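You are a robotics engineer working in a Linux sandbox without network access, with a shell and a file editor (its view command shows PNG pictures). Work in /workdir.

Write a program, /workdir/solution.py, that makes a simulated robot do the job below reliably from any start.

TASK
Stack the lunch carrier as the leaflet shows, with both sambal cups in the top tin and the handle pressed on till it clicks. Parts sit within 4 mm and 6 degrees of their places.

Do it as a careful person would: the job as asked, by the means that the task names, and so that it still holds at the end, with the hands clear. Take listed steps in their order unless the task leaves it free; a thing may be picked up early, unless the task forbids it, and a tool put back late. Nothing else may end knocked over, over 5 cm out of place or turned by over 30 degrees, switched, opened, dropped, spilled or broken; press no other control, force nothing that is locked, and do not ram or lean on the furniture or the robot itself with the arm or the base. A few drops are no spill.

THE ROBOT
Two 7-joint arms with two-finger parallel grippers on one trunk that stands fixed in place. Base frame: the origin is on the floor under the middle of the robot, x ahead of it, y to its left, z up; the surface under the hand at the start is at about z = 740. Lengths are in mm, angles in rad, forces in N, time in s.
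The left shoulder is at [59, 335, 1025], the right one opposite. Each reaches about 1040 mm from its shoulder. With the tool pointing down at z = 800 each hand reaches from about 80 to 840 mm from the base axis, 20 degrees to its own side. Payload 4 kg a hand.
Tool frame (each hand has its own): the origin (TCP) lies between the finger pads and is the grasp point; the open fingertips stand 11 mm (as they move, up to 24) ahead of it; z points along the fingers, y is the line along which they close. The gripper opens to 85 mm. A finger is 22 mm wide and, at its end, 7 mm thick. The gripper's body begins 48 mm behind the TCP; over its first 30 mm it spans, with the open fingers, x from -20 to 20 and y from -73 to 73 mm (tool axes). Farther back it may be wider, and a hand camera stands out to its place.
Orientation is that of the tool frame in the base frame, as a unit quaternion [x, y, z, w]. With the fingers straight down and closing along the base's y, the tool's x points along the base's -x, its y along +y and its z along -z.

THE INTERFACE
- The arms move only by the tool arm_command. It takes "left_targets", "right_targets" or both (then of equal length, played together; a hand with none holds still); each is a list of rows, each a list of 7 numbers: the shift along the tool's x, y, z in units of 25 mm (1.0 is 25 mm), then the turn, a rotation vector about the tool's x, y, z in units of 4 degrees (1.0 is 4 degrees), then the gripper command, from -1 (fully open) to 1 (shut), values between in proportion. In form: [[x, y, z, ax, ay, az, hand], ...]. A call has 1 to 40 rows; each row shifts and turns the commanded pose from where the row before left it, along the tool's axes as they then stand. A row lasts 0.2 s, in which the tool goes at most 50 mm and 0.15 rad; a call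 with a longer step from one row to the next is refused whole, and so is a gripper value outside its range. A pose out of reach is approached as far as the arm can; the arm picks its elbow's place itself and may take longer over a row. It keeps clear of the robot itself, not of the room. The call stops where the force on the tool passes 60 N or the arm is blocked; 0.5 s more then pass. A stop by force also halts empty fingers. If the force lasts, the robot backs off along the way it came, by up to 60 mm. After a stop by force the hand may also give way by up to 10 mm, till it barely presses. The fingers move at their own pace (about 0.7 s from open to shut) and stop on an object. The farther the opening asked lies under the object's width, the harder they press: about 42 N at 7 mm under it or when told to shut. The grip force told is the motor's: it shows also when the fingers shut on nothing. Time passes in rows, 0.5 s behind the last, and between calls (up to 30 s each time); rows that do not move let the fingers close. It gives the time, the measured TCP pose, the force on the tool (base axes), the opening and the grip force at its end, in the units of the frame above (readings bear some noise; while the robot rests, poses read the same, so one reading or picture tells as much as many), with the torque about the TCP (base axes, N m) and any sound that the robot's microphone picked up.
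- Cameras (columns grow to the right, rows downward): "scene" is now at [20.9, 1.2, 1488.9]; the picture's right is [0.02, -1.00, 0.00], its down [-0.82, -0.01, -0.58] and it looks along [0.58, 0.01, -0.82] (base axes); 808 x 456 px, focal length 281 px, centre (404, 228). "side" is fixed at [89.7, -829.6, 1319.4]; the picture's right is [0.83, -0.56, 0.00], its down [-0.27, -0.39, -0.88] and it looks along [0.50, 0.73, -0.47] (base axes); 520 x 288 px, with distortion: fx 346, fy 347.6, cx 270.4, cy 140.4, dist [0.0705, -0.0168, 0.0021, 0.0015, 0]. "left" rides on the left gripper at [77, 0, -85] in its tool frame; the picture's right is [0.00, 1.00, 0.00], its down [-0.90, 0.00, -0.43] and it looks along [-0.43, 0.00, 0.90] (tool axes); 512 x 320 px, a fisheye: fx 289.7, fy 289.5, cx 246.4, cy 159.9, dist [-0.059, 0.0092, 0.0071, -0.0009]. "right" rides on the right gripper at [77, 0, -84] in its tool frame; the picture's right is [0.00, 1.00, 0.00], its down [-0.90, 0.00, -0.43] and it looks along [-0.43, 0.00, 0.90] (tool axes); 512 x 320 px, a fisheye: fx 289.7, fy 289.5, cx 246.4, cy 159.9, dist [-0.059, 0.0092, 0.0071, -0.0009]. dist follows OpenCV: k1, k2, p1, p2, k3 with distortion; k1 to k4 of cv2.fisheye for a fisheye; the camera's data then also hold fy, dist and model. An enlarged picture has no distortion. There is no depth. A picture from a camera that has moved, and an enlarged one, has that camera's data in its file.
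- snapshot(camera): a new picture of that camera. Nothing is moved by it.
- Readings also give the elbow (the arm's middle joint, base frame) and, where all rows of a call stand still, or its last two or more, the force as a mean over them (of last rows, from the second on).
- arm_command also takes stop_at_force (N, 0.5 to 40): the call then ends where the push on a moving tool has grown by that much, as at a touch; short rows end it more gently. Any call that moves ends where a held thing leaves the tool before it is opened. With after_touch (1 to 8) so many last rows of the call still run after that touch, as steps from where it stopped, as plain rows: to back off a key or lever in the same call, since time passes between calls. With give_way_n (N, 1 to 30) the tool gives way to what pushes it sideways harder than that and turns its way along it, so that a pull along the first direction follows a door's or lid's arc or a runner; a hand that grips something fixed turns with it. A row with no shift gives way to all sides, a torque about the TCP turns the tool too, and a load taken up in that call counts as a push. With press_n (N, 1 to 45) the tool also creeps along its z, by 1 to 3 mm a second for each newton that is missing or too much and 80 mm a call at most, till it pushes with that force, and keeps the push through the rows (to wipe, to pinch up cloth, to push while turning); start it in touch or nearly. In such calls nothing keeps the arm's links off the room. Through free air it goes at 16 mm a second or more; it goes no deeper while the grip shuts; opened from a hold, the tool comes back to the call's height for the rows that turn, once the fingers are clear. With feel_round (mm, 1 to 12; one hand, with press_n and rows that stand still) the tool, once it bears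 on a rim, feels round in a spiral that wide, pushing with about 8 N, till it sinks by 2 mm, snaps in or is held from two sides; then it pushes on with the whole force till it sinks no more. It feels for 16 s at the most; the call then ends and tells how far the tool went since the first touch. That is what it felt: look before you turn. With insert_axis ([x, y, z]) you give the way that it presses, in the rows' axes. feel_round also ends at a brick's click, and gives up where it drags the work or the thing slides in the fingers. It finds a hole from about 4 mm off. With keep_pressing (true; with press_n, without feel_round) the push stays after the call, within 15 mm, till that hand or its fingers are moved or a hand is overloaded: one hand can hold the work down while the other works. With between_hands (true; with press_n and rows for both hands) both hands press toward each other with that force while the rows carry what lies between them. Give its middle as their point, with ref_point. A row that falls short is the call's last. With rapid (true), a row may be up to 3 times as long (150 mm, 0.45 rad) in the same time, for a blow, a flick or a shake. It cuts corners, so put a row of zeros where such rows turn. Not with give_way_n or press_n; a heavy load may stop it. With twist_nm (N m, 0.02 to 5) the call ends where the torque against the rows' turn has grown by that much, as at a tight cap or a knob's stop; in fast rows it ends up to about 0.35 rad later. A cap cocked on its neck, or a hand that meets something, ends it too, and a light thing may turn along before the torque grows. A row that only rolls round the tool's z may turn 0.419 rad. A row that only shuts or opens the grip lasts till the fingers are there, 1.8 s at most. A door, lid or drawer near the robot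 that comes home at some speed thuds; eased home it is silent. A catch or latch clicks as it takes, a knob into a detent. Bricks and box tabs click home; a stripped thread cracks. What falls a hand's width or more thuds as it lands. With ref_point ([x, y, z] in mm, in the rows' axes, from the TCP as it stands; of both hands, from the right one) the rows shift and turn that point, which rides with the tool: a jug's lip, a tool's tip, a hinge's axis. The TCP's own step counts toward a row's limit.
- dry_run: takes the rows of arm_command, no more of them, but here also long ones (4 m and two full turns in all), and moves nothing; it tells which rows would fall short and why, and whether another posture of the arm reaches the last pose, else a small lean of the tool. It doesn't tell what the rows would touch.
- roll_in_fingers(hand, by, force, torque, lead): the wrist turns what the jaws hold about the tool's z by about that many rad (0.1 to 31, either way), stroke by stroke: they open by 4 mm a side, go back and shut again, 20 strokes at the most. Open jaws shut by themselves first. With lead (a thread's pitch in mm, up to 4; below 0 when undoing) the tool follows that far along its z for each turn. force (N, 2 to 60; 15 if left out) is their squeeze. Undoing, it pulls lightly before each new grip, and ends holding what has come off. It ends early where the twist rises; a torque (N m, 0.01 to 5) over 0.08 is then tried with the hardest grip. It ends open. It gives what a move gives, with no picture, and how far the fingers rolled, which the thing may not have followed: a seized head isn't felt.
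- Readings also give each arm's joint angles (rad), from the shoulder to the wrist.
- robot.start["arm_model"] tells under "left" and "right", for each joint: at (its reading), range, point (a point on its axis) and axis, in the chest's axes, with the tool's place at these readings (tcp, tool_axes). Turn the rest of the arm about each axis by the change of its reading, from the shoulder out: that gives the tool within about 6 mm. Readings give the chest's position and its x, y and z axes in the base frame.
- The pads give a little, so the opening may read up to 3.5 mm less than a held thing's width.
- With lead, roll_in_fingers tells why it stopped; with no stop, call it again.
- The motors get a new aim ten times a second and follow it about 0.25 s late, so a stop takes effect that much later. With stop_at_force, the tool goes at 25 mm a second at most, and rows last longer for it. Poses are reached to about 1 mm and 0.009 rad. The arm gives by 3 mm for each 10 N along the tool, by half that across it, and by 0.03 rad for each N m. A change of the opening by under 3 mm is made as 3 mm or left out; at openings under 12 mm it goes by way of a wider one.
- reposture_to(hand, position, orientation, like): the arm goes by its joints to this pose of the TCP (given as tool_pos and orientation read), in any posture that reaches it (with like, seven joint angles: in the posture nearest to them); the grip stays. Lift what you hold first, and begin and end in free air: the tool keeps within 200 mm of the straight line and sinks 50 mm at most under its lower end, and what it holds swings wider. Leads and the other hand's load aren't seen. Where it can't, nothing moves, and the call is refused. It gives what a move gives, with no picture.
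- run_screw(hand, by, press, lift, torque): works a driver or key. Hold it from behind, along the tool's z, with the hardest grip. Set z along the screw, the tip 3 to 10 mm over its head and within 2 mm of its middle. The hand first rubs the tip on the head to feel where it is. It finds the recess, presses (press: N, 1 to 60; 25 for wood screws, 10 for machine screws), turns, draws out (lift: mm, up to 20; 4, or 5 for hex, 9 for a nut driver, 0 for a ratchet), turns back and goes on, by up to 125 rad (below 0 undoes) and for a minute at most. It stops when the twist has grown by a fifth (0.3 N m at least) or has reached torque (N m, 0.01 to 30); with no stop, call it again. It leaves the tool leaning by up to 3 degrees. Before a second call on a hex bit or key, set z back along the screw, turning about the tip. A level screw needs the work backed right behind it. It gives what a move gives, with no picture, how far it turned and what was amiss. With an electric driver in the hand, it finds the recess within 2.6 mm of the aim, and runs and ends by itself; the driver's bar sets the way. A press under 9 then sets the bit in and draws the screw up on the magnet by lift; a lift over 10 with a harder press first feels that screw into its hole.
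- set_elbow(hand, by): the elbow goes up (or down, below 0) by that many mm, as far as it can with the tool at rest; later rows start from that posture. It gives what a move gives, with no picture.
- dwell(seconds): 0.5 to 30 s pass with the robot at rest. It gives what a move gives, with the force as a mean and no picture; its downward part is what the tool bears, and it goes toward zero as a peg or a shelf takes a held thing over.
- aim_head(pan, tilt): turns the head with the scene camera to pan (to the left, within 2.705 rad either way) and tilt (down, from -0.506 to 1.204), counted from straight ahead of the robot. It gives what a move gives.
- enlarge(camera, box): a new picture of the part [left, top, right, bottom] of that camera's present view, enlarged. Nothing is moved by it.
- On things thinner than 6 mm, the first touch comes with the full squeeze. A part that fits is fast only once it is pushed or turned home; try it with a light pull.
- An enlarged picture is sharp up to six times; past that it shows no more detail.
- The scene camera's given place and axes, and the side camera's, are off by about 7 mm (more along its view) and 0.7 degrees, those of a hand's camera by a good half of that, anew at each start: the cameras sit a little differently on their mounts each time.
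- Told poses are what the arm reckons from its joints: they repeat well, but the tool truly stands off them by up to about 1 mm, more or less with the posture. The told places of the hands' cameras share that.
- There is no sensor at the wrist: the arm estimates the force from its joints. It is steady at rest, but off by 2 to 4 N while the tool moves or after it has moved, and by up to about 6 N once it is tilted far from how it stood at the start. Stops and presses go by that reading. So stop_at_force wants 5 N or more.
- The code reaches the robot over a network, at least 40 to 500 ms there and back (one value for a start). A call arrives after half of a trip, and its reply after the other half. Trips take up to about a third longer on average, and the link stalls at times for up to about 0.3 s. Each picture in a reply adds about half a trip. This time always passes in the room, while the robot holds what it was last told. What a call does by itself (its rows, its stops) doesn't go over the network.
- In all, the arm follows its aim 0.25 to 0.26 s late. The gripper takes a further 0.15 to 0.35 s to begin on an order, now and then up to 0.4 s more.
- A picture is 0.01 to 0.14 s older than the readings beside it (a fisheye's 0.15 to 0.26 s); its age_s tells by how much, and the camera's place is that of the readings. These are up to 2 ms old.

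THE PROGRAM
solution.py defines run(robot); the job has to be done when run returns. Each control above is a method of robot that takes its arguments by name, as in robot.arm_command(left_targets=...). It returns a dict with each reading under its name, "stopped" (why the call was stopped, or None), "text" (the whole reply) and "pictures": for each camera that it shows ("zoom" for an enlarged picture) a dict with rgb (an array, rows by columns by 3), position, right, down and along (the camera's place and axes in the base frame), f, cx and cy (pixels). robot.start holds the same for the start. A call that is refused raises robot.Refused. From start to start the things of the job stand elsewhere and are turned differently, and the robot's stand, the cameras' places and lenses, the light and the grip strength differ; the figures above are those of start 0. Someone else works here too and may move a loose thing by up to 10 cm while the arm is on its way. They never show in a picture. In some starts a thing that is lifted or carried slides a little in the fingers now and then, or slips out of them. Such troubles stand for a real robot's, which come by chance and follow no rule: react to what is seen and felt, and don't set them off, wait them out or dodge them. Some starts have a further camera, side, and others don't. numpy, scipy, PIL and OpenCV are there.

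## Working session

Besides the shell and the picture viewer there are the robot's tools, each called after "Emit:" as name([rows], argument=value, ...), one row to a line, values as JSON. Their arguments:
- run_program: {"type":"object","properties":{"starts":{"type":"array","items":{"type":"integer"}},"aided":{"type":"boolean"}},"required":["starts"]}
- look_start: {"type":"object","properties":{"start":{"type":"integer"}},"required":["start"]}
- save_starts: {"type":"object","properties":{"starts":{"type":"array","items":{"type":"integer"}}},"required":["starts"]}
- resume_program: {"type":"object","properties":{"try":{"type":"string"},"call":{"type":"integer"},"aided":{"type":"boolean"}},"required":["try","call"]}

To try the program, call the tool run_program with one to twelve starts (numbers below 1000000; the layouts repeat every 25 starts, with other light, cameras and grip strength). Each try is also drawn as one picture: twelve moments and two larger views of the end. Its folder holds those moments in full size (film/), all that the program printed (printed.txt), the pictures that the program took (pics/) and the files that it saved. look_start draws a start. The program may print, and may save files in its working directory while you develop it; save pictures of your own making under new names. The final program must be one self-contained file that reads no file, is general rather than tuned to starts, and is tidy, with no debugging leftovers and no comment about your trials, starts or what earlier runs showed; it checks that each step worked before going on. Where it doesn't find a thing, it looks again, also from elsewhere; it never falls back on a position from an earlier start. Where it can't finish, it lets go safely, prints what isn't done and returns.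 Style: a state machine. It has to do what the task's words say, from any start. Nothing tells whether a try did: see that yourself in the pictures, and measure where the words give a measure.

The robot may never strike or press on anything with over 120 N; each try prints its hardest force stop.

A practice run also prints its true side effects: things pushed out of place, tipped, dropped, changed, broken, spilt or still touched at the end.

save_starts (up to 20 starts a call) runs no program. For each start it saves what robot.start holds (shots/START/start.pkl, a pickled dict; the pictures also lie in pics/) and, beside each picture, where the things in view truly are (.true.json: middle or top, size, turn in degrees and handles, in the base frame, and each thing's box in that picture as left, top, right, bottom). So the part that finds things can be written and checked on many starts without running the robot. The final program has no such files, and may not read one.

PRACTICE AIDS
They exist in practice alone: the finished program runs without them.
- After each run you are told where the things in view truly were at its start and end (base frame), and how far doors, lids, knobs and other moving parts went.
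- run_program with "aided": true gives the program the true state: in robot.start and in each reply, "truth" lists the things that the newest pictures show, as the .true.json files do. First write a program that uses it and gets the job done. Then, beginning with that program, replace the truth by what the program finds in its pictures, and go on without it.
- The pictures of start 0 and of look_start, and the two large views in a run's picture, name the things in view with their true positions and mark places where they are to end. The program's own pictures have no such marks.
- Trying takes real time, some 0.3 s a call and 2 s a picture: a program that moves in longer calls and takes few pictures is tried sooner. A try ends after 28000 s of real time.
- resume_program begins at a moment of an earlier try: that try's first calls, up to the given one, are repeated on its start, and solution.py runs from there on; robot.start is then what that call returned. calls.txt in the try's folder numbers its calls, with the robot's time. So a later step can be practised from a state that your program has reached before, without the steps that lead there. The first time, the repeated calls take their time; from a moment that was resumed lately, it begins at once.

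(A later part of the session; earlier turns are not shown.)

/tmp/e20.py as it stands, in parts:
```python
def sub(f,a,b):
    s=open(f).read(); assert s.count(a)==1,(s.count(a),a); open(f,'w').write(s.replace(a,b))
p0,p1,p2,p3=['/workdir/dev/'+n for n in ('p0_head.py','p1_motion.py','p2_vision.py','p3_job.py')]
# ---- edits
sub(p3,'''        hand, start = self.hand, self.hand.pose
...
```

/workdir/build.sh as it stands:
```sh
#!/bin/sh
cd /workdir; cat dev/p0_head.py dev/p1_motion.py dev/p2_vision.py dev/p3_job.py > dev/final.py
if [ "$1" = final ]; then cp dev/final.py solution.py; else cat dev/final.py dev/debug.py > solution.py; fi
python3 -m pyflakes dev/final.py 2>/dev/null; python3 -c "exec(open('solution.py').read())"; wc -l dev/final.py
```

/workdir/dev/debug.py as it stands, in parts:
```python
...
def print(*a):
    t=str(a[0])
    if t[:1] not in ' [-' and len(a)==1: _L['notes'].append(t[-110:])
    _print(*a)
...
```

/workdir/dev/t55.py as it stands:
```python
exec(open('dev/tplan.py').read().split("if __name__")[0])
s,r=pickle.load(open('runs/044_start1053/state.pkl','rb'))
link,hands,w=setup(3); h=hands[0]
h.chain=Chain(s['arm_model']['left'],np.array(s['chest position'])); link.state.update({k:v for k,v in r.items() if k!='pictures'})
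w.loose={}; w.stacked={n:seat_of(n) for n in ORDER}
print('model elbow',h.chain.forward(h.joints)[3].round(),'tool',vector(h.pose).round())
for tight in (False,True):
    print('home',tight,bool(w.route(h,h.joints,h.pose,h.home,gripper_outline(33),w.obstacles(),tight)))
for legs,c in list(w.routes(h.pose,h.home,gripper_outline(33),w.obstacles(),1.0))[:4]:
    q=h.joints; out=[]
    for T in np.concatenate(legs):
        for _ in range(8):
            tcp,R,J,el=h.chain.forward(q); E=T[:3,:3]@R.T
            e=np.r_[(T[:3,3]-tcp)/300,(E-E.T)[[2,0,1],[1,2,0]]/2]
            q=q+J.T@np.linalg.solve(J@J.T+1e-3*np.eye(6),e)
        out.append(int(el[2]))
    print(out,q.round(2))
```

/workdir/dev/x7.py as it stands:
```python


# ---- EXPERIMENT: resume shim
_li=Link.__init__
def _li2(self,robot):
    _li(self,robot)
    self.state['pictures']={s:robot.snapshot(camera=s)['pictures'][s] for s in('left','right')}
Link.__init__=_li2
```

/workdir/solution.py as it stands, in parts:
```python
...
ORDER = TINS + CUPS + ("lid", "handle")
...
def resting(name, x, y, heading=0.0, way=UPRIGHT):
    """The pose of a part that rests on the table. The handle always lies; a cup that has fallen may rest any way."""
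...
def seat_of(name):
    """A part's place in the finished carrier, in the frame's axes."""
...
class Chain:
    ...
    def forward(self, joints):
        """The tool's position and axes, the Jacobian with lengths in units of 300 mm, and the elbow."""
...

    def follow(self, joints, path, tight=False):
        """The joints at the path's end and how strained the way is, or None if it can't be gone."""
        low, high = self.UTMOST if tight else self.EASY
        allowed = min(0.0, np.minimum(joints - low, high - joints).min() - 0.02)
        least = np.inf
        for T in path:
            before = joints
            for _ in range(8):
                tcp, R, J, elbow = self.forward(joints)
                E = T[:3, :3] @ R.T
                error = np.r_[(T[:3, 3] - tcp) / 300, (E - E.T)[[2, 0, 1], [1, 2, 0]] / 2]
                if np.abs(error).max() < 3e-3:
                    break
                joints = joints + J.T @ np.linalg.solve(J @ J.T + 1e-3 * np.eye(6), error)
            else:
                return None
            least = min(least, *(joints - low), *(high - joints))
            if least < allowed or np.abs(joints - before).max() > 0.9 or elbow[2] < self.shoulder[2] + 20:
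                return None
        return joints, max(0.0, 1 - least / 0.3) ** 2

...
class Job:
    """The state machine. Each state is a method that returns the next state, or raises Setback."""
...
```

```bash
cd /workdir && cat > /tmp/e45.py <<'EOF'
exec(open('/tmp/e20.py').read().split('# ---- edits')[0])
import glob
f=[p for p in (p0,p1) if 'def follow' in open(p).read()][0]
sub(f,'''        least = np.inf
        for T in path:
''','''        lowest = min(self.shoulder[2] + 20, self.forward(joints)[3][2] - 20)
        least = np.inf
        for T in path:
''')
sub(f,'''or elbow[2] < self.shoulder[2] + 20:''','''or elbow[2] < lowest:''')
sub(f,'''        """The joints at the path's end and how strained the way is, or None if it can't be gone."""
''','''        """The joints at the path's end and how strained the way is, or None if it can't be gone.

        The joints keep off their limits and the elbow over the shoulder, or they get hardly worse than they are.
        """
''')
EOF
python3 /tmp/e45.py; awk 'length>120{print FILENAME": "FNR}' dev/p?_*.py; python3 dev/t55.py | head -3
cat > dev/x12.py <<'EOF'


# ---- EXPERIMENT: resume at the end of 043_start1053, and only park
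def _begin(self):
    w=self.world; w.frame=resting('frame',639,56,24); w.stacked={n:seat_of(n) for n in ORDER}
    self.hands[0].opening=32
    return self.finish
Job.begin=_begin
EOF
./build.sh && cat dev/x7.py dev/x12.py >> solution.py && python3 -c "exec(open('solution.py').read())"
```

```text
model elbow [300. 644. 880.] tool [ 606.  136. 1020. -155.   -0.  272.]
home False True
home True True
2011 dev/final.py
```

Emit:
resume_program(try="043_start1053", call=268)

```text
start 1053: the program ran to its end; ended at 665 s after 3 calls; force stops 0; side effects: none; picture: runs/045_start1053/film.png
truly, at the start (base frame, mm): lunch carrier frame middle [640.0, 56.0, 863.0], turned 24.0 degrees; green lunch tin middle [601.0, -132.0, 763.0], turned -90.0 degrees; yellow lunch tin middle [469.0, 465.0, 763.0], turned -51.0 degrees; blue lunch tin middle [436.0, -65.0, 763.0], turned 113.0 degrees; pink lunch tin middle [585.0, 259.0, 763.0], turned 115.0 degrees; cream lunch tin middle [415.0, 226.0, 763.0], turned 83.0 degrees; sambal cup middle [728.0, -220.0, 753.0], turned 139.0 degrees; sambal cup middle [444.0, -252.0, 753.0], turned -81.0 degrees; lunch carrier lid middle [497.0, -402.0, 756.0], turned 104.0 degrees; lunch carrier handle middle [653.0, 491.0, 749.0], turned 114.0 degrees
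truly, at the end (base frame, mm): lunch carrier frame middle [639.0, 56.0, 863.0], turned 24.0 degrees; green lunch tin middle [639.0, 57.0, 767.0], turned -156.0 degrees; yellow lunch tin middle [639.0, 56.0, 809.0], turned -156.0 degrees; blue lunch tin middle [640.0, 56.0, 851.0], turned 25.0 degrees; pink lunch tin middle [639.0, 57.0, 893.0], turned 25.0 degrees; cream lunch tin middle [640.0, 56.0, 935.0], turned 24.0 degrees; lunch carrier lid middle [639.0, 56.0, 968.0], turned -173.0 degrees; lunch carrier handle middle [639.0, 56.0, 1003.0], turned 25.0 degrees
[659s #0] None finish
The lunch carrier is stacked and its handle is fast.
t 665 calls 1
The lunch carrier is stacked and its handle is fast.
```

```bash
cd /workdir && ./build.sh final && md5sum solution.py && cp solution.py bak/final_c11.py && mkdir -p bak/c11 && cp dev/p?_*.py bak/c11/; python3 - <<'EOF'
import pickle
s,c=pickle.load(open('runs/045_start1053/calls.pkl','rb'))
print(c[-1][2]['left_tool_pos'],c[-1][2]['left_elbow'],c[-1][2]['stopped'])
EOF
diff bak/final_c10.py solution.py
```

```text
2011 dev/final.py
fea482c2928b79c2c4fe44d7e0a9e958  solution.py
[341.0, 500.1, 1121.9] [43.9, 575.8, 1366.1] None
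193c193,196
<         """The joints at the path's end and how strained the way is, or None if it can't be gone."""
---
>         """The joints at the path's end and how strained the way is, or None if it can't be gone.
> 
>         The joints keep off their limits and the elbow over the shoulder, or they get hardly worse than they are.
>         """
195a199
>         lowest = min(self.shoulder[2] + 20, self.forward(joints)[3][2] - 20)
209c213
<             if least < allowed or np.abs(joints - before).max() > 0.9 or elbow[2] < self.shoulder[2] + 20:
---
>             if least < allowed or np.abs(joints - before).max() > 0.9 or elbow[2] < lowest:
```

View /workdir/runs/045_start1053/film.png

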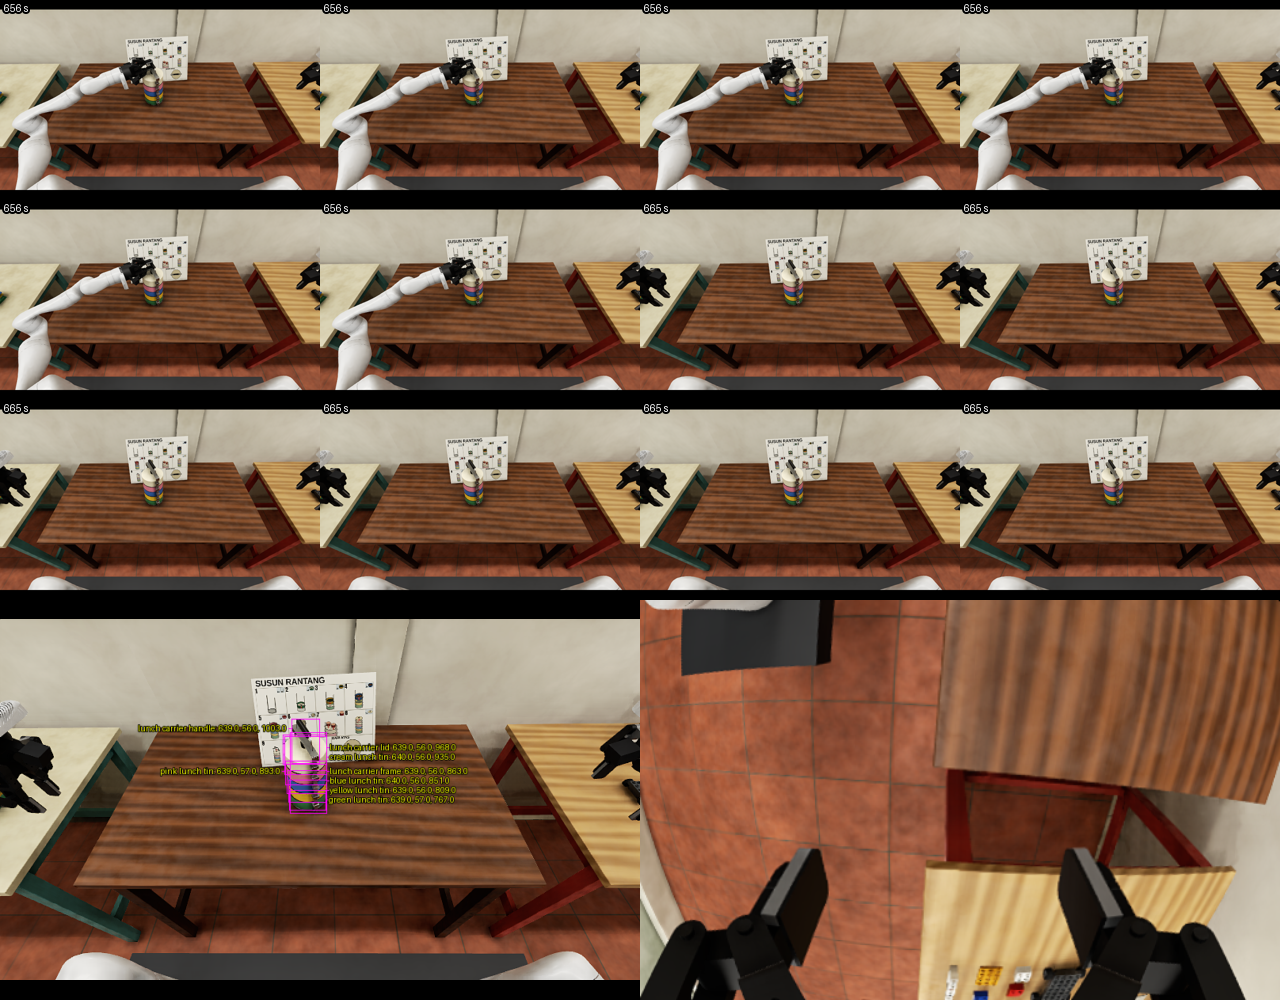

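Emit:
run_program(starts=[1054,1055,1056,1057,1058,1059])

```text
start 1054: the program ran to its end; ended at 696 s after 310 calls; force stops 0; side effects: none; picture: runs/046_start1054/film.png
truly, at the start (base frame, mm): lunch carrier frame middle [564.0, 27.0, 863.0], turned 8.0 degrees; green lunch tin middle [691.0, -199.0, 763.0], turned -97.0 degrees; yellow lunch tin middle [603.0, 481.0, 763.0], turned 172.0 degrees; blue lunch tin middle [514.0, -238.0, 763.0], turned -131.0 degrees; pink lunch tin middle [704.0, 208.0, 763.0], turned 154.0 degrees; cream lunch tin middle [483.0, 231.0, 763.0], turned -120.0 degrees; sambal cup middle [723.0, -384.0, 753.0], turned -94.0 degrees; sambal cup middle [731.0, -507.0, 753.0], turned -33.0 degrees; lunch carrier lid middle [537.0, -429.0, 756.0], turned -85.0 degrees; lunch carrier handle middle [787.0, 421.0, 749.0], turned 138.0 degrees
truly, at the end (base frame, mm): lunch carrier frame middle [565.0, 26.0, 863.0], turned 8.0 degrees; green lunch tin middle [565.0, 26.0, 767.0], turned 8.0 degrees; yellow lunch tin middle [565.0, 25.0, 809.0], turned -172.0 degrees; blue lunch tin middle [564.0, 27.0, 851.0], turned -172.0 degrees; pink lunch tin middle [565.0, 27.0, 893.0], turned 8.0 degrees; cream lunch tin middle [566.0, 26.0, 935.0], turned -172.0 degrees; sambal cup middle [595.0, 31.0, 932.0], turned -86.0 degrees; sambal cup middle [538.0, 23.0, 932.0], turned -24.0 degrees; lunch carrier lid middle [567.0, 26.0, 968.0], turned 165.0 degrees; lunch carrier handle middle [565.0, 26.0, 1003.0], turned -171.0 degrees
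handle, align: the carrier is not where it was last seen
handle, align: the carrier is not where it was last seen
The lunch carrier is stacked and its handle is fast.

start 1055: the program ran to its end; ended at 597 s after 274 calls; force stops 0; side effects: none; picture: runs/046_start1055/film.png
truly, at the start (base frame, mm): lunch carrier frame middle [611.0, 47.0, 863.0], turned 169.0 degrees; green lunch tin middle [607.0, -116.0, 763.0], turned -11.0 degrees; yellow lunch tin middle [390.0, 354.0, 763.0], turned 123.0 degrees; blue lunch tin middle [382.0, -106.0, 763.0], turned -143.0 degrees; pink lunch tin middle [606.0, 237.0, 763.0], turned -9.0 degrees; cream lunch tin middle [384.0, 156.0, 763.0], turned -101.0 degrees; sambal cup middle [590.0, -249.0, 753.0], turned -62.0 degrees; sambal cup middle [700.0, -268.0, 753.0], turned -13.0 degrees; lunch carrier lid middle [389.0, -321.0, 756.0], turned -12.0 degrees; lunch carrier handle middle [698.0, 410.0, 749.0], turned -125.0 degrees; lunch carrier leaflet middle [830.0, 16.0, 873.0], turned -96.0 degrees
truly, at the end (base frame, mm): lunch carrier frame middle [611.0, 45.0, 863.0], turned 166.0 degrees; green lunch tin middle [612.0, 45.0, 767.0], turned -14.0 degrees; yellow lunch tin middle [610.0, 46.0, 809.0], turned -14.0 degrees; blue lunch tin middle [611.0, 45.0, 851.0], turned -14.0 degrees; pink lunch tin middle [611.0, 45.0, 893.0], turned -14.0 degrees; cream lunch tin middle [611.0, 45.0, 935.0], turned -14.0 degrees; sambal cup middle [637.0, 37.0, 932.0], turned -30.0 degrees; sambal cup middle [580.0, 52.0, 932.0], turned 18.0 degrees; lunch carrier lid middle [611.0, 45.0, 968.0], turned 4.0 degrees; lunch carrier handle middle [611.0, 45.0, 1003.0], turned -14.0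 degrees
The lunch carrier is stacked and its handle is fast.

start 1056: the program ran to its end; ended at 696 s after 296 calls; force stops 0; side effects: none; picture: runs/046_start1056/film.png
truly, at the start (base frame, mm): lunch carrier frame middle [695.0, 20.0, 863.0], turned 2.0 degrees; green lunch tin middle [675.0, -176.0, 763.0], turned 49.0 degrees; yellow lunch tin middle [485.0, 438.0, 763.0], turned 16.0 degrees; blue lunch tin middle [467.0, -218.0, 763.0], turned -164.0 degrees; pink lunch tin middle [668.0, 239.0, 763.0], turned -93.0 degrees; cream lunch tin middle [493.0, 49.0, 763.0], turned -62.0 degrees; sambal cup middle [741.0, -353.0, 753.0], turned -67.0 degrees; sambal cup middle [622.0, -407.0, 753.0], turned 76.0 degrees; lunch carrier lid middle [477.0, -463.0, 756.0], turned -159.0 degrees; lunch carrier handle middle [726.0, 421.0, 749.0], turned -90.0 degrees
truly, at the end (base frame, mm): lunch carrier frame middle [669.0, 37.0, 863.0], turned 2.0 degrees; green lunch tin middle [668.0, 39.0, 767.0], turned 2.0 degrees; yellow lunch tin middle [669.0, 37.0, 809.0], turned -177.0 degrees; blue lunch tin middle [669.0, 38.0, 851.0], turned -178.0 degrees; pink lunch tin middle [669.0, 38.0, 893.0], turned -178.0 degrees; cream lunch tin middle [669.0, 38.0, 935.0], turned -178.0 degrees; sambal cup middle [698.0, 40.0, 932.0], turned -65.0 degrees; sambal cup middle [639.0, 36.0, 932.0], turned 79.0 degrees; lunch carrier lid middle [668.0, 40.0, 968.0], turned -70.0 degrees; lunch carrier handle middle [669.0, 37.0, 1003.0], turned 2.0 degrees
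handle, carry: the left arm was stopped in row 6 (left hand): the held thing left the tool; the commanded pose is now the measured one
The lunch carrier is stacked and its handle is fast.

start 1057: the program ran to its end; ended at 690 s after 301 calls; force stops 0; side effects: none; picture: runs/046_start1057/film.png
truly, at the start (base frame, mm): lunch carrier frame middle [615.0, 114.0, 863.0], turned -89.0 degrees; green lunch tin middle [658.0, -127.0, 763.0], turned 87.0 degrees; yellow lunch tin middle [450.0, 519.0, 763.0], turned -92.0 degrees; blue lunch tin middle [459.0, -144.0, 763.0], turned -32.0 degrees; pink lunch tin middle [613.0, 306.0, 763.0], turned 55.0 degrees; cream lunch tin middle [400.0, 159.0, 763.0], turned -41.0 degrees; sambal cup middle [640.0, -435.0, 753.0], turned -88.0 degrees; sambal cup middle [838.0, -216.0, 753.0], turned 159.0 degrees; lunch carrier lid middle [485.0, -385.0, 756.0], turned -177.0 degrees; lunch carrier handle middle [658.0, 512.0, 749.0], turned -168.0 degrees
truly, at the end (base frame, mm): lunch carrier frame middle [614.0, 114.0, 863.0], turned -90.0 degrees; green lunch tin middle [615.0, 114.0, 767.0], turned 90.0 degrees; yellow lunch tin middle [615.0, 115.0, 809.0], turned -89.0 degrees; blue lunch tin middle [614.0, 114.0, 851.0], turned -90.0 degrees; pink lunch tin middle [613.0, 115.0, 893.0], turned 91.0 degrees; cream lunch tin middle [614.0, 114.0, 935.0], turned -89.0 degrees; sambal cup middle [615.0, 86.0, 932.0], turned -87.0 degrees; sambal cup middle [613.0, 144.0, 932.0], turned -110.0 degrees; lunch carrier lid middle [615.0, 112.0, 968.0], turned 18.0 degrees; lunch carrier handle middle [614.0, 114.0, 1003.0], turned 90.0 degrees
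pink, look: it is not where it was last seen
The lunch carrier is stacked and its handle is fast.

start 1058: the program ran to its end; ended at 818 s after 309 calls; force stops 0; side effects: none; picture: runs/046_start1058/film.png
truly, at the start (base frame, mm): lunch carrier frame middle [605.0, 53.0, 863.0], turned -119.0 degrees; green lunch tin middle [664.0, -147.0, 763.0], turned -98.0 degrees; yellow lunch tin middle [546.0, 553.0, 763.0], turned 87.0 degrees; blue lunch tin middle [498.0, -139.0, 763.0], turned -77.0 degrees; pink lunch tin middle [650.0, 279.0, 763.0], turned 73.0 degrees; cream lunch tin middle [471.0, 345.0, 763.0], turned -81.0 degrees; sambal cup middle [726.0, -470.0, 753.0], turned -42.0 degrees; sambal cup middle [761.0, -332.0, 753.0], turned 18.0 degrees; lunch carrier lid middle [507.0, -370.0, 756.0], turned 97.0 degrees; lunch carrier handle middle [755.0, 483.0, 749.0], turned -72.0 degrees
truly, at the end (base frame, mm): lunch carrier frame middle [605.0, 54.0, 863.0], turned -119.0 degrees; green lunch tin middle [605.0, 53.0, 767.0], turned -119.0 degrees; yellow lunch tin middle [604.0, 54.0, 809.0], turned 61.0 degrees; blue lunch tin middle [604.0, 54.0, 851.0], turned -119.0 degrees; pink lunch tin middle [605.0, 55.0, 893.0], turned 61.0 degrees; cream lunch tin middle [605.0, 55.0, 935.0], turned -119.0 degrees; sambal cup middle [592.0, 30.0, 932.0], turned -26.0 degrees; sambal cup middle [619.0, 81.0, 932.0], turned 33.0 degrees; lunch carrier lid middle [606.0, 54.0, 968.0], turned -43.0 degrees; lunch carrier handle middle [605.0, 54.0, 1003.0], turned 60.0 degrees
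green, look: it is not where it was last seen
lid, carry: the right arm was stopped in row 15 (right hand): the held thing left the tool; the commanded pose is now the measured one
handle, take: the left arm was stopped in row 7 (left hand): the held thing left the tool; the commanded pose is now the measured one
The lunch carrier is stacked and its handle is fast.

start 1059: the program ran to its end; ended at 624 s after 287 calls; force stops 0; side effects: none; picture: runs/046_start1059/film.png
truly, at the start (base frame, mm): lunch carrier frame middle [470.0, -73.0, 863.0], turned 67.0 degrees; green lunch tin middle [714.0, -149.0, 763.0], turned -104.0 degrees; yellow lunch tin middle [539.0, 422.0, 763.0], turned -100.0 degrees; blue lunch tin middle [738.0, -378.0, 763.0], turned 14.0 degrees; pink lunch tin middle [690.0, 86.0, 763.0], turned -100.0 degrees; cream lunch tin middle [504.0, 153.0, 763.0], turned -110.0 degrees; sambal cup middle [478.0, -265.0, 753.0], turned 54.0 degrees; sambal cup middle [602.0, -460.0, 753.0], turned -51.0 degrees; lunch carrier lid middle [457.0, -438.0, 756.0], turned 9.0 degrees; lunch carrier handle middle [826.0, 276.0, 749.0], turned -116.0 degrees
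truly, at the end (base frame, mm): lunch carrier frame middle [468.0, -73.0, 863.0], turned 66.0 degrees; green lunch tin middle [469.0, -72.0, 767.0], turned -113.0 degrees; yellow lunch tin middle [468.0, -73.0, 809.0], turned -113.0 degrees; blue lunch tin middle [469.0, -72.0, 851.0], turned 66.0 degrees; pink lunch tin middle [468.0, -73.0, 893.0], turned -114.0 degrees; cream lunch tin middle [468.0, -72.0, 935.0], turned -113.0 degrees; sambal cup middle [480.0, -44.0, 932.0], turned 30.0 degrees; sambal cup middle [457.0, -97.0, 932.0], turned -30.0 degrees; lunch carrier lid middle [469.0, -72.0, 968.0], turned 76.0 degrees; lunch carrier handle middle [468.0, -73.0, 1003.0], turned 66.0 degrees
The lunch carrier is stacked and its handle is fast.
```

Emit:
run_program(starts=[1060,1061,1062,1063,1066,1069])

```text
start 1060: the program ran to its end; ended at 764 s after 293 calls; force stops 0; side effects: none; picture: runs/047_start1060/film.png
truly, at the start (base frame, mm): lunch carrier frame middle [704.0, -54.0, 863.0], turned 98.0 degrees; green lunch tin middle [655.0, -226.0, 763.0], turned 175.0 degrees; yellow lunch tin middle [547.0, 360.0, 763.0], turned 95.0 degrees; blue lunch tin middle [474.0, -211.0, 763.0], turned 107.0 degrees; pink lunch tin middle [706.0, 108.0, 763.0], turned -177.0 degrees; cream lunch tin middle [516.0, 178.0, 763.0], turned -100.0 degrees; sambal cup middle [762.0, -486.0, 753.0], turned 130.0 degrees; sambal cup middle [659.0, -440.0, 753.0], turned 119.0 degrees; lunch carrier lid middle [485.0, -408.0, 756.0], turned 104.0 degrees; lunch carrier handle middle [690.0, 319.0, 749.0], turned 91.0 degrees
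truly, at the end (base frame, mm): lunch carrier frame middle [669.0, -56.0, 863.0], turned 81.0 degrees; green lunch tin middle [668.0, -54.0, 767.0], turned -99.0 degrees; yellow lunch tin middle [669.0, -56.0, 809.0], turned 81.0 degrees; blue lunch tin middle [670.0, -55.0, 851.0], turned 82.0 degrees; pink lunch tin middle [669.0, -56.0, 893.0], turned 82.0 degrees; cream lunch tin middle [670.0, -56.0, 935.0], turned -99.0 degrees; sambal cup middle [666.0, -83.0, 932.0], turned -145.0 degrees; sambal cup middle [675.0, -25.0, 932.0], turned 159.0 degrees; lunch carrier lid middle [670.0, -55.0, 968.0], turned -29.0 degrees; lunch carrier handle middle [669.0, -56.0, 1003.0], turned 81.0 degrees
The lunch carrier is stacked and its handle is fast.

start 1061: the program ran to its end; ended at 656 s after 292 calls; force stops 0; side effects: none; picture: runs/047_start1061/film.png
truly, at the start (base frame, mm): lunch carrier frame middle [620.0, -22.0, 863.0], turned -114.0 degrees; green lunch tin middle [700.0, -210.0, 763.0], turned -83.0 degrees; yellow lunch tin middle [568.0, 454.0, 763.0], turned -131.0 degrees; blue lunch tin middle [484.0, -230.0, 763.0], turned -170.0 degrees; pink lunch tin middle [685.0, 196.0, 763.0], turned 80.0 degrees; cream lunch tin middle [512.0, 255.0, 763.0], turned 77.0 degrees; sambal cup middle [779.0, -375.0, 753.0], turned 130.0 degrees; sambal cup middle [617.0, -533.0, 753.0], turned 109.0 degrees; lunch carrier lid middle [552.0, -409.0, 756.0], turned -73.0 degrees; lunch carrier handle middle [802.0, 410.0, 749.0], turned 79.0 degrees
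truly, at the end (base frame, mm): lunch carrier frame middle [553.0, -75.0, 863.0], turned -116.0 degrees; green lunch tin middle [553.0, -74.0, 767.0], turned -116.0 degrees; yellow lunch tin middle [553.0, -75.0, 809.0], turned -116.0 degrees; blue lunch tin middle [553.0, -75.0, 851.0], turned 64.0 degrees; pink lunch tin middle [552.0, -75.0, 893.0], turned 64.0 degrees; cream lunch tin middle [554.0, -75.0, 935.0], turned 64.0 degrees; sambal cup middle [566.0, -47.0, 932.0], turned -162.0 degrees; sambal cup middle [542.0, -100.0, 932.0], turned 129.0 degrees; lunch carrier lid middle [553.0, -73.0, 968.0], turned -9.0 degrees; lunch carrier handle middle [553.0, -75.0, 1003.0], turned 64.0 degrees
green, measure: the carrier is not where it was last seen
The lunch carrier is stacked and its handle is fast.

start 1062: the program ran to its end; ended at 683 s after 285 calls; force stops 0; side effects: none; picture: runs/047_start1062/film.png
truly, at the start (base frame, mm): lunch carrier frame middle [498.0, 73.0, 863.0], turned -3.0 degrees; green lunch tin middle [685.0, -126.0, 763.0], turned 179.0 degrees; yellow lunch tin middle [492.0, 444.0, 763.0], turned 174.0 degrees; blue lunch tin middle [495.0, -94.0, 763.0], turned 3.0 degrees; pink lunch tin middle [707.0, 248.0, 763.0], turned -166.0 degrees; cream lunch tin middle [439.0, 273.0, 763.0], turned -27.0 degrees; sambal cup middle [592.0, -477.0, 753.0], turned 26.0 degrees; sambal cup middle [828.0, -438.0, 753.0], turned -32.0 degrees; lunch carrier lid middle [515.0, -329.0, 756.0], turned -169.0 degrees; lunch carrier handle middle [753.0, 459.0, 749.0], turned -132.0 degrees
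truly, at the end (base frame, mm): lunch carrier frame middle [498.0, 73.0, 863.0], turned -3.0 degrees; green lunch tin middle [499.0, 72.0, 767.0], turned 177.0 degrees; yellow lunch tin middle [498.0, 73.0, 809.0], turned 177.0 degrees; blue lunch tin middle [498.0, 72.0, 851.0], turned -3.0 degrees; pink lunch tin middle [498.0, 73.0, 893.0], turned 177.0 degrees; cream lunch tin middle [499.0, 72.0, 935.0], turned -3.0 degrees; sambal cup middle [471.0, 74.0, 932.0], turned -111.0 degrees; sambal cup middle [528.0, 71.0, 932.0], turned -34.0 degrees; lunch carrier lid middle [498.0, 72.0, 968.0], turned 99.0 degrees; lunch carrier handle middle [498.0, 73.0, 1003.0], turned -2.0 degrees
handle, take: the left arm was stopped in row 6 (left hand): the held thing left the tool; the commanded pose is now the measured one
The lunch carrier is stacked and its handle is fast.

start 1063: the program ran to its end; ended at 708 s after 274 calls; force stops 0; side effects: none; picture: runs/047_start1063/film.png
truly, at the start (base frame, mm): lunch carrier frame middle [635.0, -85.0, 863.0], turned 163.0 degrees; green lunch tin middle [673.0, -288.0, 763.0], turned 93.0 degrees; yellow lunch tin middle [476.0, 275.0, 763.0], turned -97.0 degrees; blue lunch tin middle [438.0, -258.0, 763.0], turned 2.0 degrees; pink lunch tin middle [645.0, 159.0, 763.0], turned -86.0 degrees; cream lunch tin middle [399.0, 30.0, 763.0], turned 134.0 degrees; sambal cup middle [803.0, -404.0, 753.0], turned 9.0 degrees; sambal cup middle [552.0, -238.0, 753.0], turned 90.0 degrees; lunch carrier lid middle [476.0, -464.0, 756.0], turned -80.0 degrees; lunch carrier handle middle [707.0, 375.0, 749.0], turned 99.0 degrees
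truly, at the end (base frame, mm): lunch carrier frame middle [635.0, -85.0, 863.0], turned 163.0 degrees; green lunch tin middle [635.0, -85.0, 767.0], turned 163.0 degrees; yellow lunch tin middle [636.0, -84.0, 809.0], turned 162.0 degrees; blue lunch tin middle [636.0, -85.0, 851.0], turned 162.0 degrees; pink lunch tin middle [636.0, -85.0, 893.0], turned 163.0 degrees; cream lunch tin middle [636.0, -84.0, 935.0], turned 162.0 degrees; sambal cup middle [608.0, -76.0, 932.0], turned -9.0 degrees; sambal cup middle [661.0, -92.0, 932.0], turned 118.0 degrees; lunch carrier lid middle [635.0, -84.0, 968.0], turned -8.0 degrees; lunch carrier handle middle [635.0, -85.0, 1003.0], turned -17.0 degrees
The lunch carrier is stacked and its handle is fast.

start 1066: the program ran to its end; ended at 665 s after 301 calls; force stops 0; side effects: none; picture: runs/047_start1066/film.png
truly, at the start (base frame, mm): lunch carrier frame middle [687.0, 76.0, 863.0], turned -112.0 degrees; green lunch tin middle [698.0, -137.0, 763.0], turned -5.0 degrees; yellow lunch tin middle [449.0, 499.0, 763.0], turned -111.0 degrees; blue lunch tin middle [517.0, -162.0, 763.0], turned 115.0 degrees; pink lunch tin middle [448.0, 55.0, 763.0], turned -106.0 degrees; cream lunch tin middle [503.0, 298.0, 763.0], turned 100.0 degrees; sambal cup middle [836.0, -363.0, 753.0], turned 180.0 degrees; sambal cup middle [512.0, -398.0, 753.0], turned 61.0 degrees; lunch carrier lid middle [619.0, -331.0, 756.0], turned -180.0 degrees; lunch carrier handle middle [717.0, 435.0, 749.0], turned -32.0 degrees
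truly, at the end (base frame, mm): lunch carrier frame middle [654.0, 77.0, 863.0], turned -93.0 degrees; green lunch tin middle [653.0, 76.0, 767.0], turned 87.0 degrees; yellow lunch tin middle [654.0, 77.0, 809.0], turned -93.0 degrees; blue lunch tin middle [654.0, 77.0, 851.0], turned 87.0 degrees; pink lunch tin middle [653.0, 77.0, 893.0], turned -93.0 degrees; cream lunch tin middle [654.0, 76.0, 935.0], turned 87.0 degrees; sambal cup middle [653.0, 49.0, 932.0], turned 175.0 degrees; sambal cup middle [656.0, 104.0, 932.0], turned -33.0 degrees; lunch carrier lid middle [654.0, 76.0, 968.0], turned 149.0 degrees; lunch carrier handle middle [654.0, 77.0, 1003.0], turned 87.0 degrees
The lunch carrier is stacked and its handle is fast.

start 1069: the program ran to its end; ended at 838 s after 334 calls; force stops 0; side effects: none; picture: runs/047_start1069/film.png
truly, at the start (base frame, mm): lunch carrier frame middle [710.0, 104.0, 863.0], turned -117.0 degrees; green lunch tin middle [663.0, -132.0, 763.0], turned 146.0 degrees; yellow lunch tin middle [543.0, 521.0, 763.0], turned -144.0 degrees; blue lunch tin middle [440.0, -46.0, 763.0], turned -10.0 degrees; pink lunch tin middle [707.0, 315.0, 763.0], turned 161.0 degrees; cream lunch tin middle [470.0, 193.0, 763.0], turned 46.0 degrees; sambal cup middle [561.0, -383.0, 753.0], turned 55.0 degrees; sambal cup middle [732.0, -400.0, 753.0], turned 99.0 degrees; lunch carrier lid middle [484.0, -203.0, 756.0], turned -172.0 degrees; lunch carrier handle middle [839.0, 506.0, 749.0], turned 87.0 degrees
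truly, at the end (base frame, mm): lunch carrier frame middle [668.0, 148.0, 863.0], turned -117.0 degrees; green lunch tin middle [668.0, 148.0, 767.0], turned -117.0 degrees; yellow lunch tin middle [668.0, 147.0, 809.0], turned -117.0 degrees; blue lunch tin middle [668.0, 148.0, 851.0], turned 63.0 degrees; pink lunch tin middle [669.0, 147.0, 893.0], turned -117.0 degrees; cream lunch tin middle [668.0, 147.0, 935.0], turned 63.0 degrees; sambal cup middle [680.0, 172.0, 932.0], turned 118.0 degrees; sambal cup middle [655.0, 123.0, 932.0], turned -18.0 degrees; lunch carrier lid middle [668.0, 146.0, 968.0], turned -168.0 degrees; lunch carrier handle middle [668.0, 148.0, 1003.0], turned 63.0 degrees
green, measure: the carrier is not where it was last seen
The lunch carrier is stacked and its handle is fast.
```

```bash
cd /workdir; cat > /tmp/err.py <<'EOF'
import numpy as np
# frame x,y,turn; five tins x,y,turn; two cups x,y; lid x,y; handle x,y,turn  (true end poses, as told)
E={1054:[565,26,8, 565,26,8,565,25,-172,564,27,-172,565,27,8,566,26,-172, 595,31,538,23, 567,26, 565,26,-171],
1055:[611,45,166, 612,45,-14,610,46,-14,611,45,-14,611,45,-14,611,45,-14, 637,37,580,52, 611,45, 611,45,-14],
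1056:[669,37,2, 668,39,2,669,37,-177,669,38,-178,669,38,-178,669,38,-178, 698,40,639,36, 668,40, 669,37,2],
1057:[614,114,-90, 615,114,90,615,115,-89,614,114,-90,613,115,91,614,114,-89, 615,86,613,144, 615,112, 614,114,90],
1058:[605,54,-119, 605,53,-119,604,54,61,604,54,-119,605,55,61,605,55,-119, 592,30,619,81, 606,54, 605,54,60],
1059:[468,-73,66, 469,-72,-113,468,-73,-113,469,-72,66,468,-73,-114,468,-72,-113, 480,-44,457,-97, 469,-72, 468,-73,66],
1060:[669,-56,81, 668,-54,-99,669,-56,81,670,-55,82,669,-56,82,670,-56,-99, 666,-83,675,-25, 670,-55, 669,-56,81],
1061:[553,-75,-116, 553,-74,-116,553,-75,-116,553,-75,64,552,-75,64,554,-75,64, 566,-47,542,-100, 553,-73, 553,-75,64],
1062:[498,73,-3, 499,72,177,498,73,177,498,72,-3,498,73,177,499,72,-3, 471,74,528,71, 498,72, 498,73,-2],
1063:[635,-85,163, 635,-85,163,636,-84,162,636,-85,162,636,-85,163,636,-84,162, 608,-76,661,-92, 635,-84, 635,-85,-17],
1066:[654,77,-93, 653,76,87,654,77,-93,654,77,87,653,77,-93,654,76,87, 653,49,656,104, 654,76, 654,77,87],
1069:[668,148,-117, 668,148,-117,668,147,-117,668,148,63,669,147,-117,668,147,63, 680,172,655,123, 668,146, 668,148,63]}
for s,v in E.items():
    v=np.array(v,float); F=v[:2]; a=np.radians(v[2]); u=29*np.array([np.cos(a),np.sin(a)])
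    t=v[3:18].reshape(5,3); c=v[18:22].reshape(2,2)
    ang=np.abs((np.r_[t[:,2],v[26]]-v[2]+90)%180-90).max()
    print(s,'tins',np.linalg.norm(t[:,:2]-F,axis=1).max().round(1),'cups',[round(float(min(np.linalg.norm(p-t[4,:2]-k*u) for k in(1,-1))),1) for p in c],'lid',np.linalg.norm(v[22:24]-F).round(1),'handle',np.linalg.norm(v[24:26]-F).round(1),'turn',ang)
EOF
python3 /tmp/err.py; for s in 1061 1069; do ls runs/047_start$s/pics | grep png | head -22 | tr '\n' ' '; echo; done; cat dev/mont.py; md5sum solution.py
```

```text
1054 tins 1.4 cups [1.0, 1.3] lid 2.0 handle 0.0 turn 1.0
1055 tins 1.4 cups [2.4, 2.9] lid 0.0 handle 0.0 turn 0.0
1056 tins 2.2 cups [1.0, 1.4] lid 3.2 handle 0.0 turn 1.0
1057 tins 1.4 cups [1.4, 1.4] lid 2.2 handle 0.0 turn 1.0
1058 tins 1.0 cups [1.1, 0.6] lid 1.0 handle 0.0 turn 1.0
1059 tins 1.4 cups [1.5, 1.7] lid 1.4 handle 0.0 turn 1.0
1060 tins 2.2 cups [1.7, 2.4] lid 1.4 handle 0.0 turn 1.0
1061 tins 1.0 cups [2.1, 1.3] lid 2.0 handle 0.0 turn 0.0
1062 tins 1.4 cups [1.1, 0.5] lid 1.0 handle 0.0 turn 1.0
1063 tins 1.4 cups [0.5, 2.8] lid 1.0 handle 0.0 turn 1.0
1066 tins 1.4 cups [2.0, 1.1] lid 1.0 handle 0.0 turn 0.0
1069 tins 1.4 cups [1.4, 1.8] lid 2.0 handle 0.0 turn 0.0
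000_left.png 000_right.png 000_scene.png 000_side.png 005_scene.png 006_zoom.png 007_zoom.png 010_zoom.png 013_zoom.png 016_zoom.png 020_zoom.png 023_zoom.png 026_zoom.png 032_zoom.png 035_zoom.png 036_zoom.png 039_zoom.png 041_zoom.png 042_zoom.png 046_zoom.png 048_zoom.png 054_zoom.png 
000_left.png 000_right.png 000_scene.png 000_side.png 005_scene.png 006_zoom.png 007_zoom.png 010_zoom.png 013_zoom.png 016_zoom.png 020_zoom.png 023_zoom.png 026_zoom.png 030_zoom.png 033_zoom.png 034_zoom.png 037_zoom.png 039_zoom.png 041_zoom.png 044_zoom.png 046_zoom.png 052_zoom.png 
import sys
from PIL import Image
def mont(files,out='view/a.png',cols=3,scale=1):
    ims=[Image.open(f).convert('RGB') for f in files]
    if scale!=1: ims=[m.resize((int(m.size[0]*scale),int(m.size[1]*scale)),Image.LANCZOS) for m in ims]
    W=max(m.size[0] for m in ims);H=max(m.size[1] for m in ims)
    cols=min(cols,len(ims))
    o=Image.new('RGB',(W*cols,H*((len(ims)+cols-1)//cols)))
    for i,m in enumerate(ims): o.paste(m,((i%cols)*W,(i//cols)*H))
    o.save(out)
if __name__=='__main__':
    mont(sys.argv[3:],cols=int(sys.argv[1]),scale=float(sys.argv[2]))
fea482c2928b79c2c4fe44d7e0a9e958  solution.py
```

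View /workdir/runs/047_start1061/film.png

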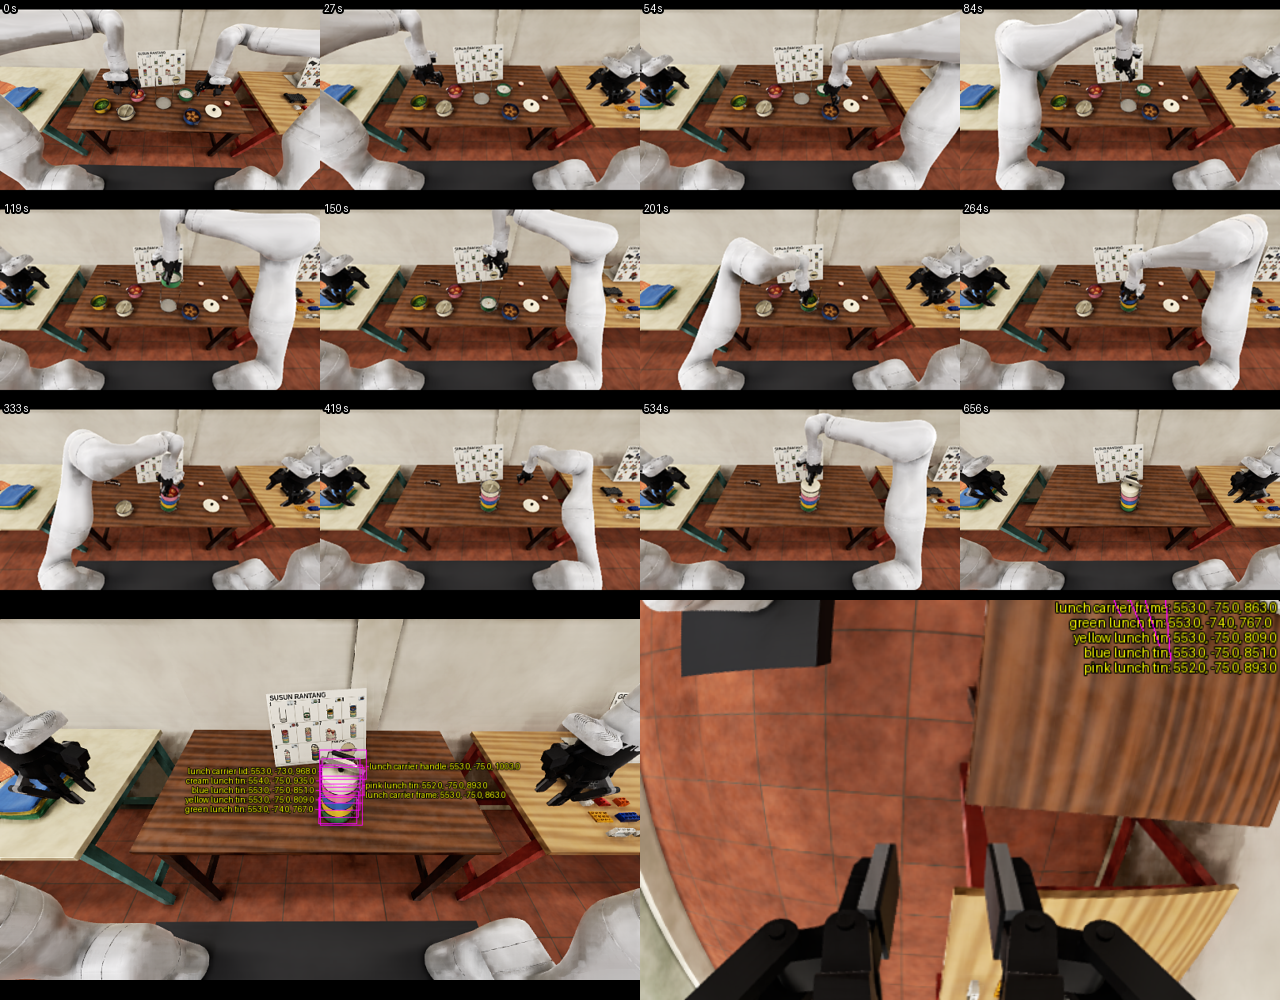

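View /workdir/runs/047_start1069/film.png

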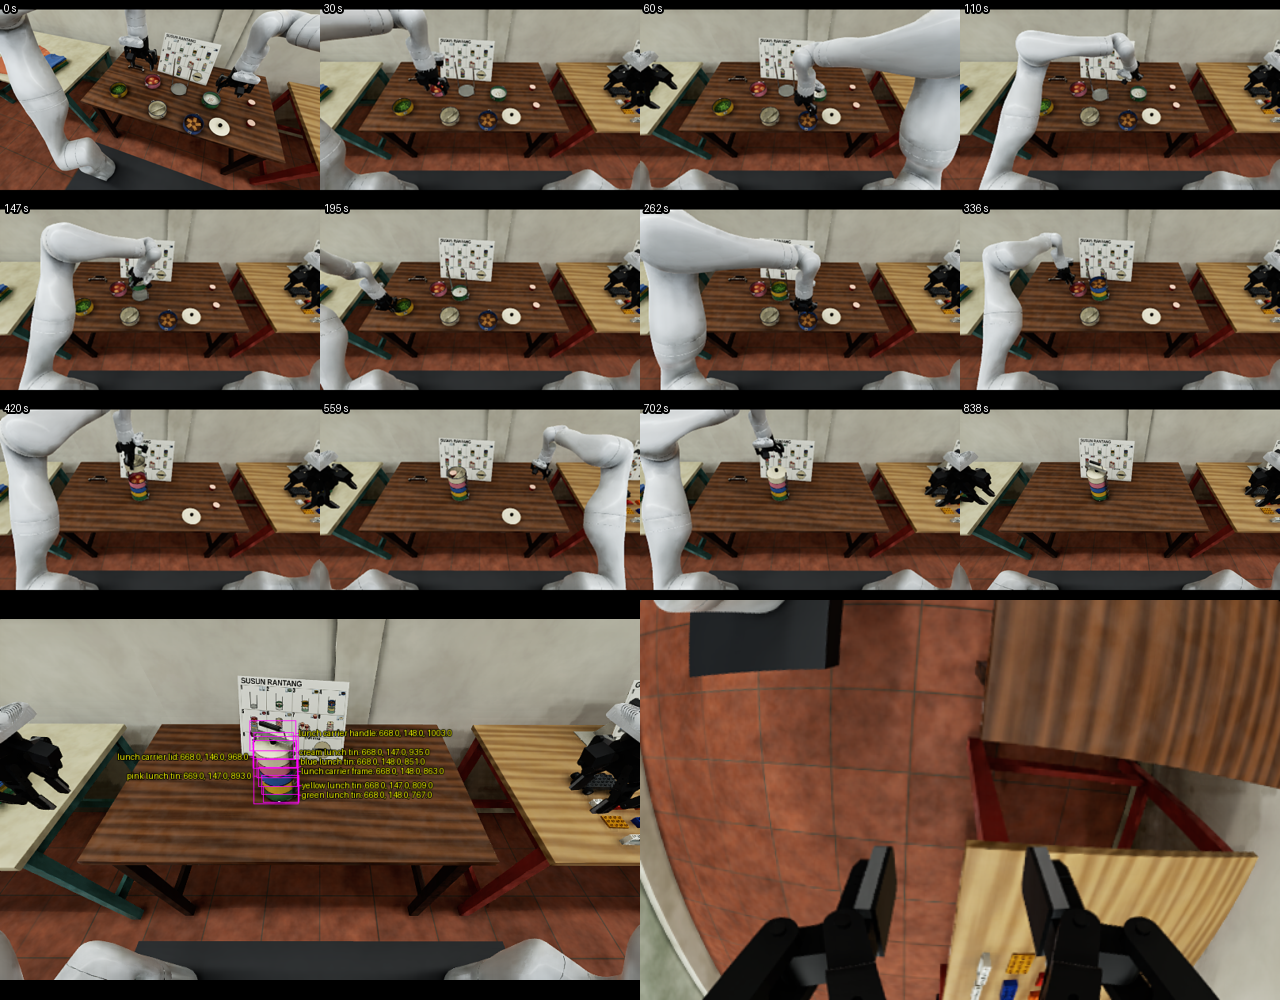

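```bash
cd /workdir && python3 - <<'EOF'
import json,glob
for s,ns in((1061,(20,23,26,32,35,39)),(1069,(20,23,26,30,33,37))):
    for n in ns:
        j=json.load(open(f'runs/047_start{s}/pics/{n:03d}_zoom.json')); print(s,n,[round(v) for v in j['position']])
fs=sorted(glob.glob('runs/046_start1054/pics/*_zoom.json'))[-26:]
for f in fs:
    j=json.load(open(f)); print(f[-13:-10],[round(v) for v in j['position']],[round(v,2) for v in j['along']],round(j['f']))
EOF
python3 dev/mont.py 4 0.4 runs/047_start1061/pics/{007,026,032,036}_zoom.png runs/047_start1069/pics/{006,026,030,033}_zoom.png
```

```text
1061 20 [481, -184, 1011]
1061 23 [527, -221, 1120]
1061 26 [492, -265, 1011]
1061 32 [630, -43, 1149]
1061 35 [24, 0, 1493]
1061 39 [570, -93, 1148]
1069 20 [415, -21, 1012]
1069 23 [486, -20, 1120]
1069 26 [463, -85, 1010]
1069 30 [693, 79, 1140]
1069 33 [25, 0, 1494]
1069 37 [671, 114, 1140]
281 [24, 0, 1493] [0.62, -0.0, -0.78] 660
283 [696, 492, 943] [0.56, -0.4, -0.73] 636
285 [730, 501, 867] [0.46, -0.4, -0.8] 400
290 [730, 501, 854] [0.46, -0.4, -0.79] 380
293 [648, 124, 1052] [-0.5, -0.87, 0.04] 344
294 [648, 124, 1052] [-0.5, -0.87, 0.04] 484
295 [648, 124, 1052] [-0.5, -0.87, 0.04] 387
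297 [24, 0, 1493] [0.62, -0.0, -0.78] 659
298 [24, 0, 1493] [0.62, -0.0, -0.78] 660
300 [542, 65, 1144] [0.16, -0.36, -0.92] 412
303 [650, 125, 1051] [-0.5, -0.87, 0.03] 346
304 [650, 125, 1051] [-0.5, -0.87, 0.03] 476
305 [650, 125, 1052] [-0.5, -0.87, 0.03] 386
307 [24, 0, 1493] [0.62, -0.0, -0.78] 659
308 [24, 0, 1493] [0.62, -0.0, -0.78] 660
311 [545, 62, 1146] [0.16, -0.35, -0.92] 413
314 [411, -160, 875] [0.62, -0.01, -0.78] 386
320 [24, 0, 1493] [0.62, -0.0, -0.78] 659
321 [24, 0, 1493] [0.62, -0.0, -0.78] 660
324 [568, -172, 968] [-0.43, 0.0, -0.9] 603
326 [589, -161, 882] [-0.43, 0.01, -0.9] 386
331 [588, -160, 869] [-0.43, -0.0, -0.9] 383
333 [657, -61, 1051] [-0.56, 0.83, 0.05] 337
334 [657, -61, 1051] [-0.56, 0.83, 0.05] 485
339 [656, -61, 1032] [-0.56, 0.83, 0.04] 384
352 [669, -131, 1016] [-0.57, 0.82, 0.04] 502
```

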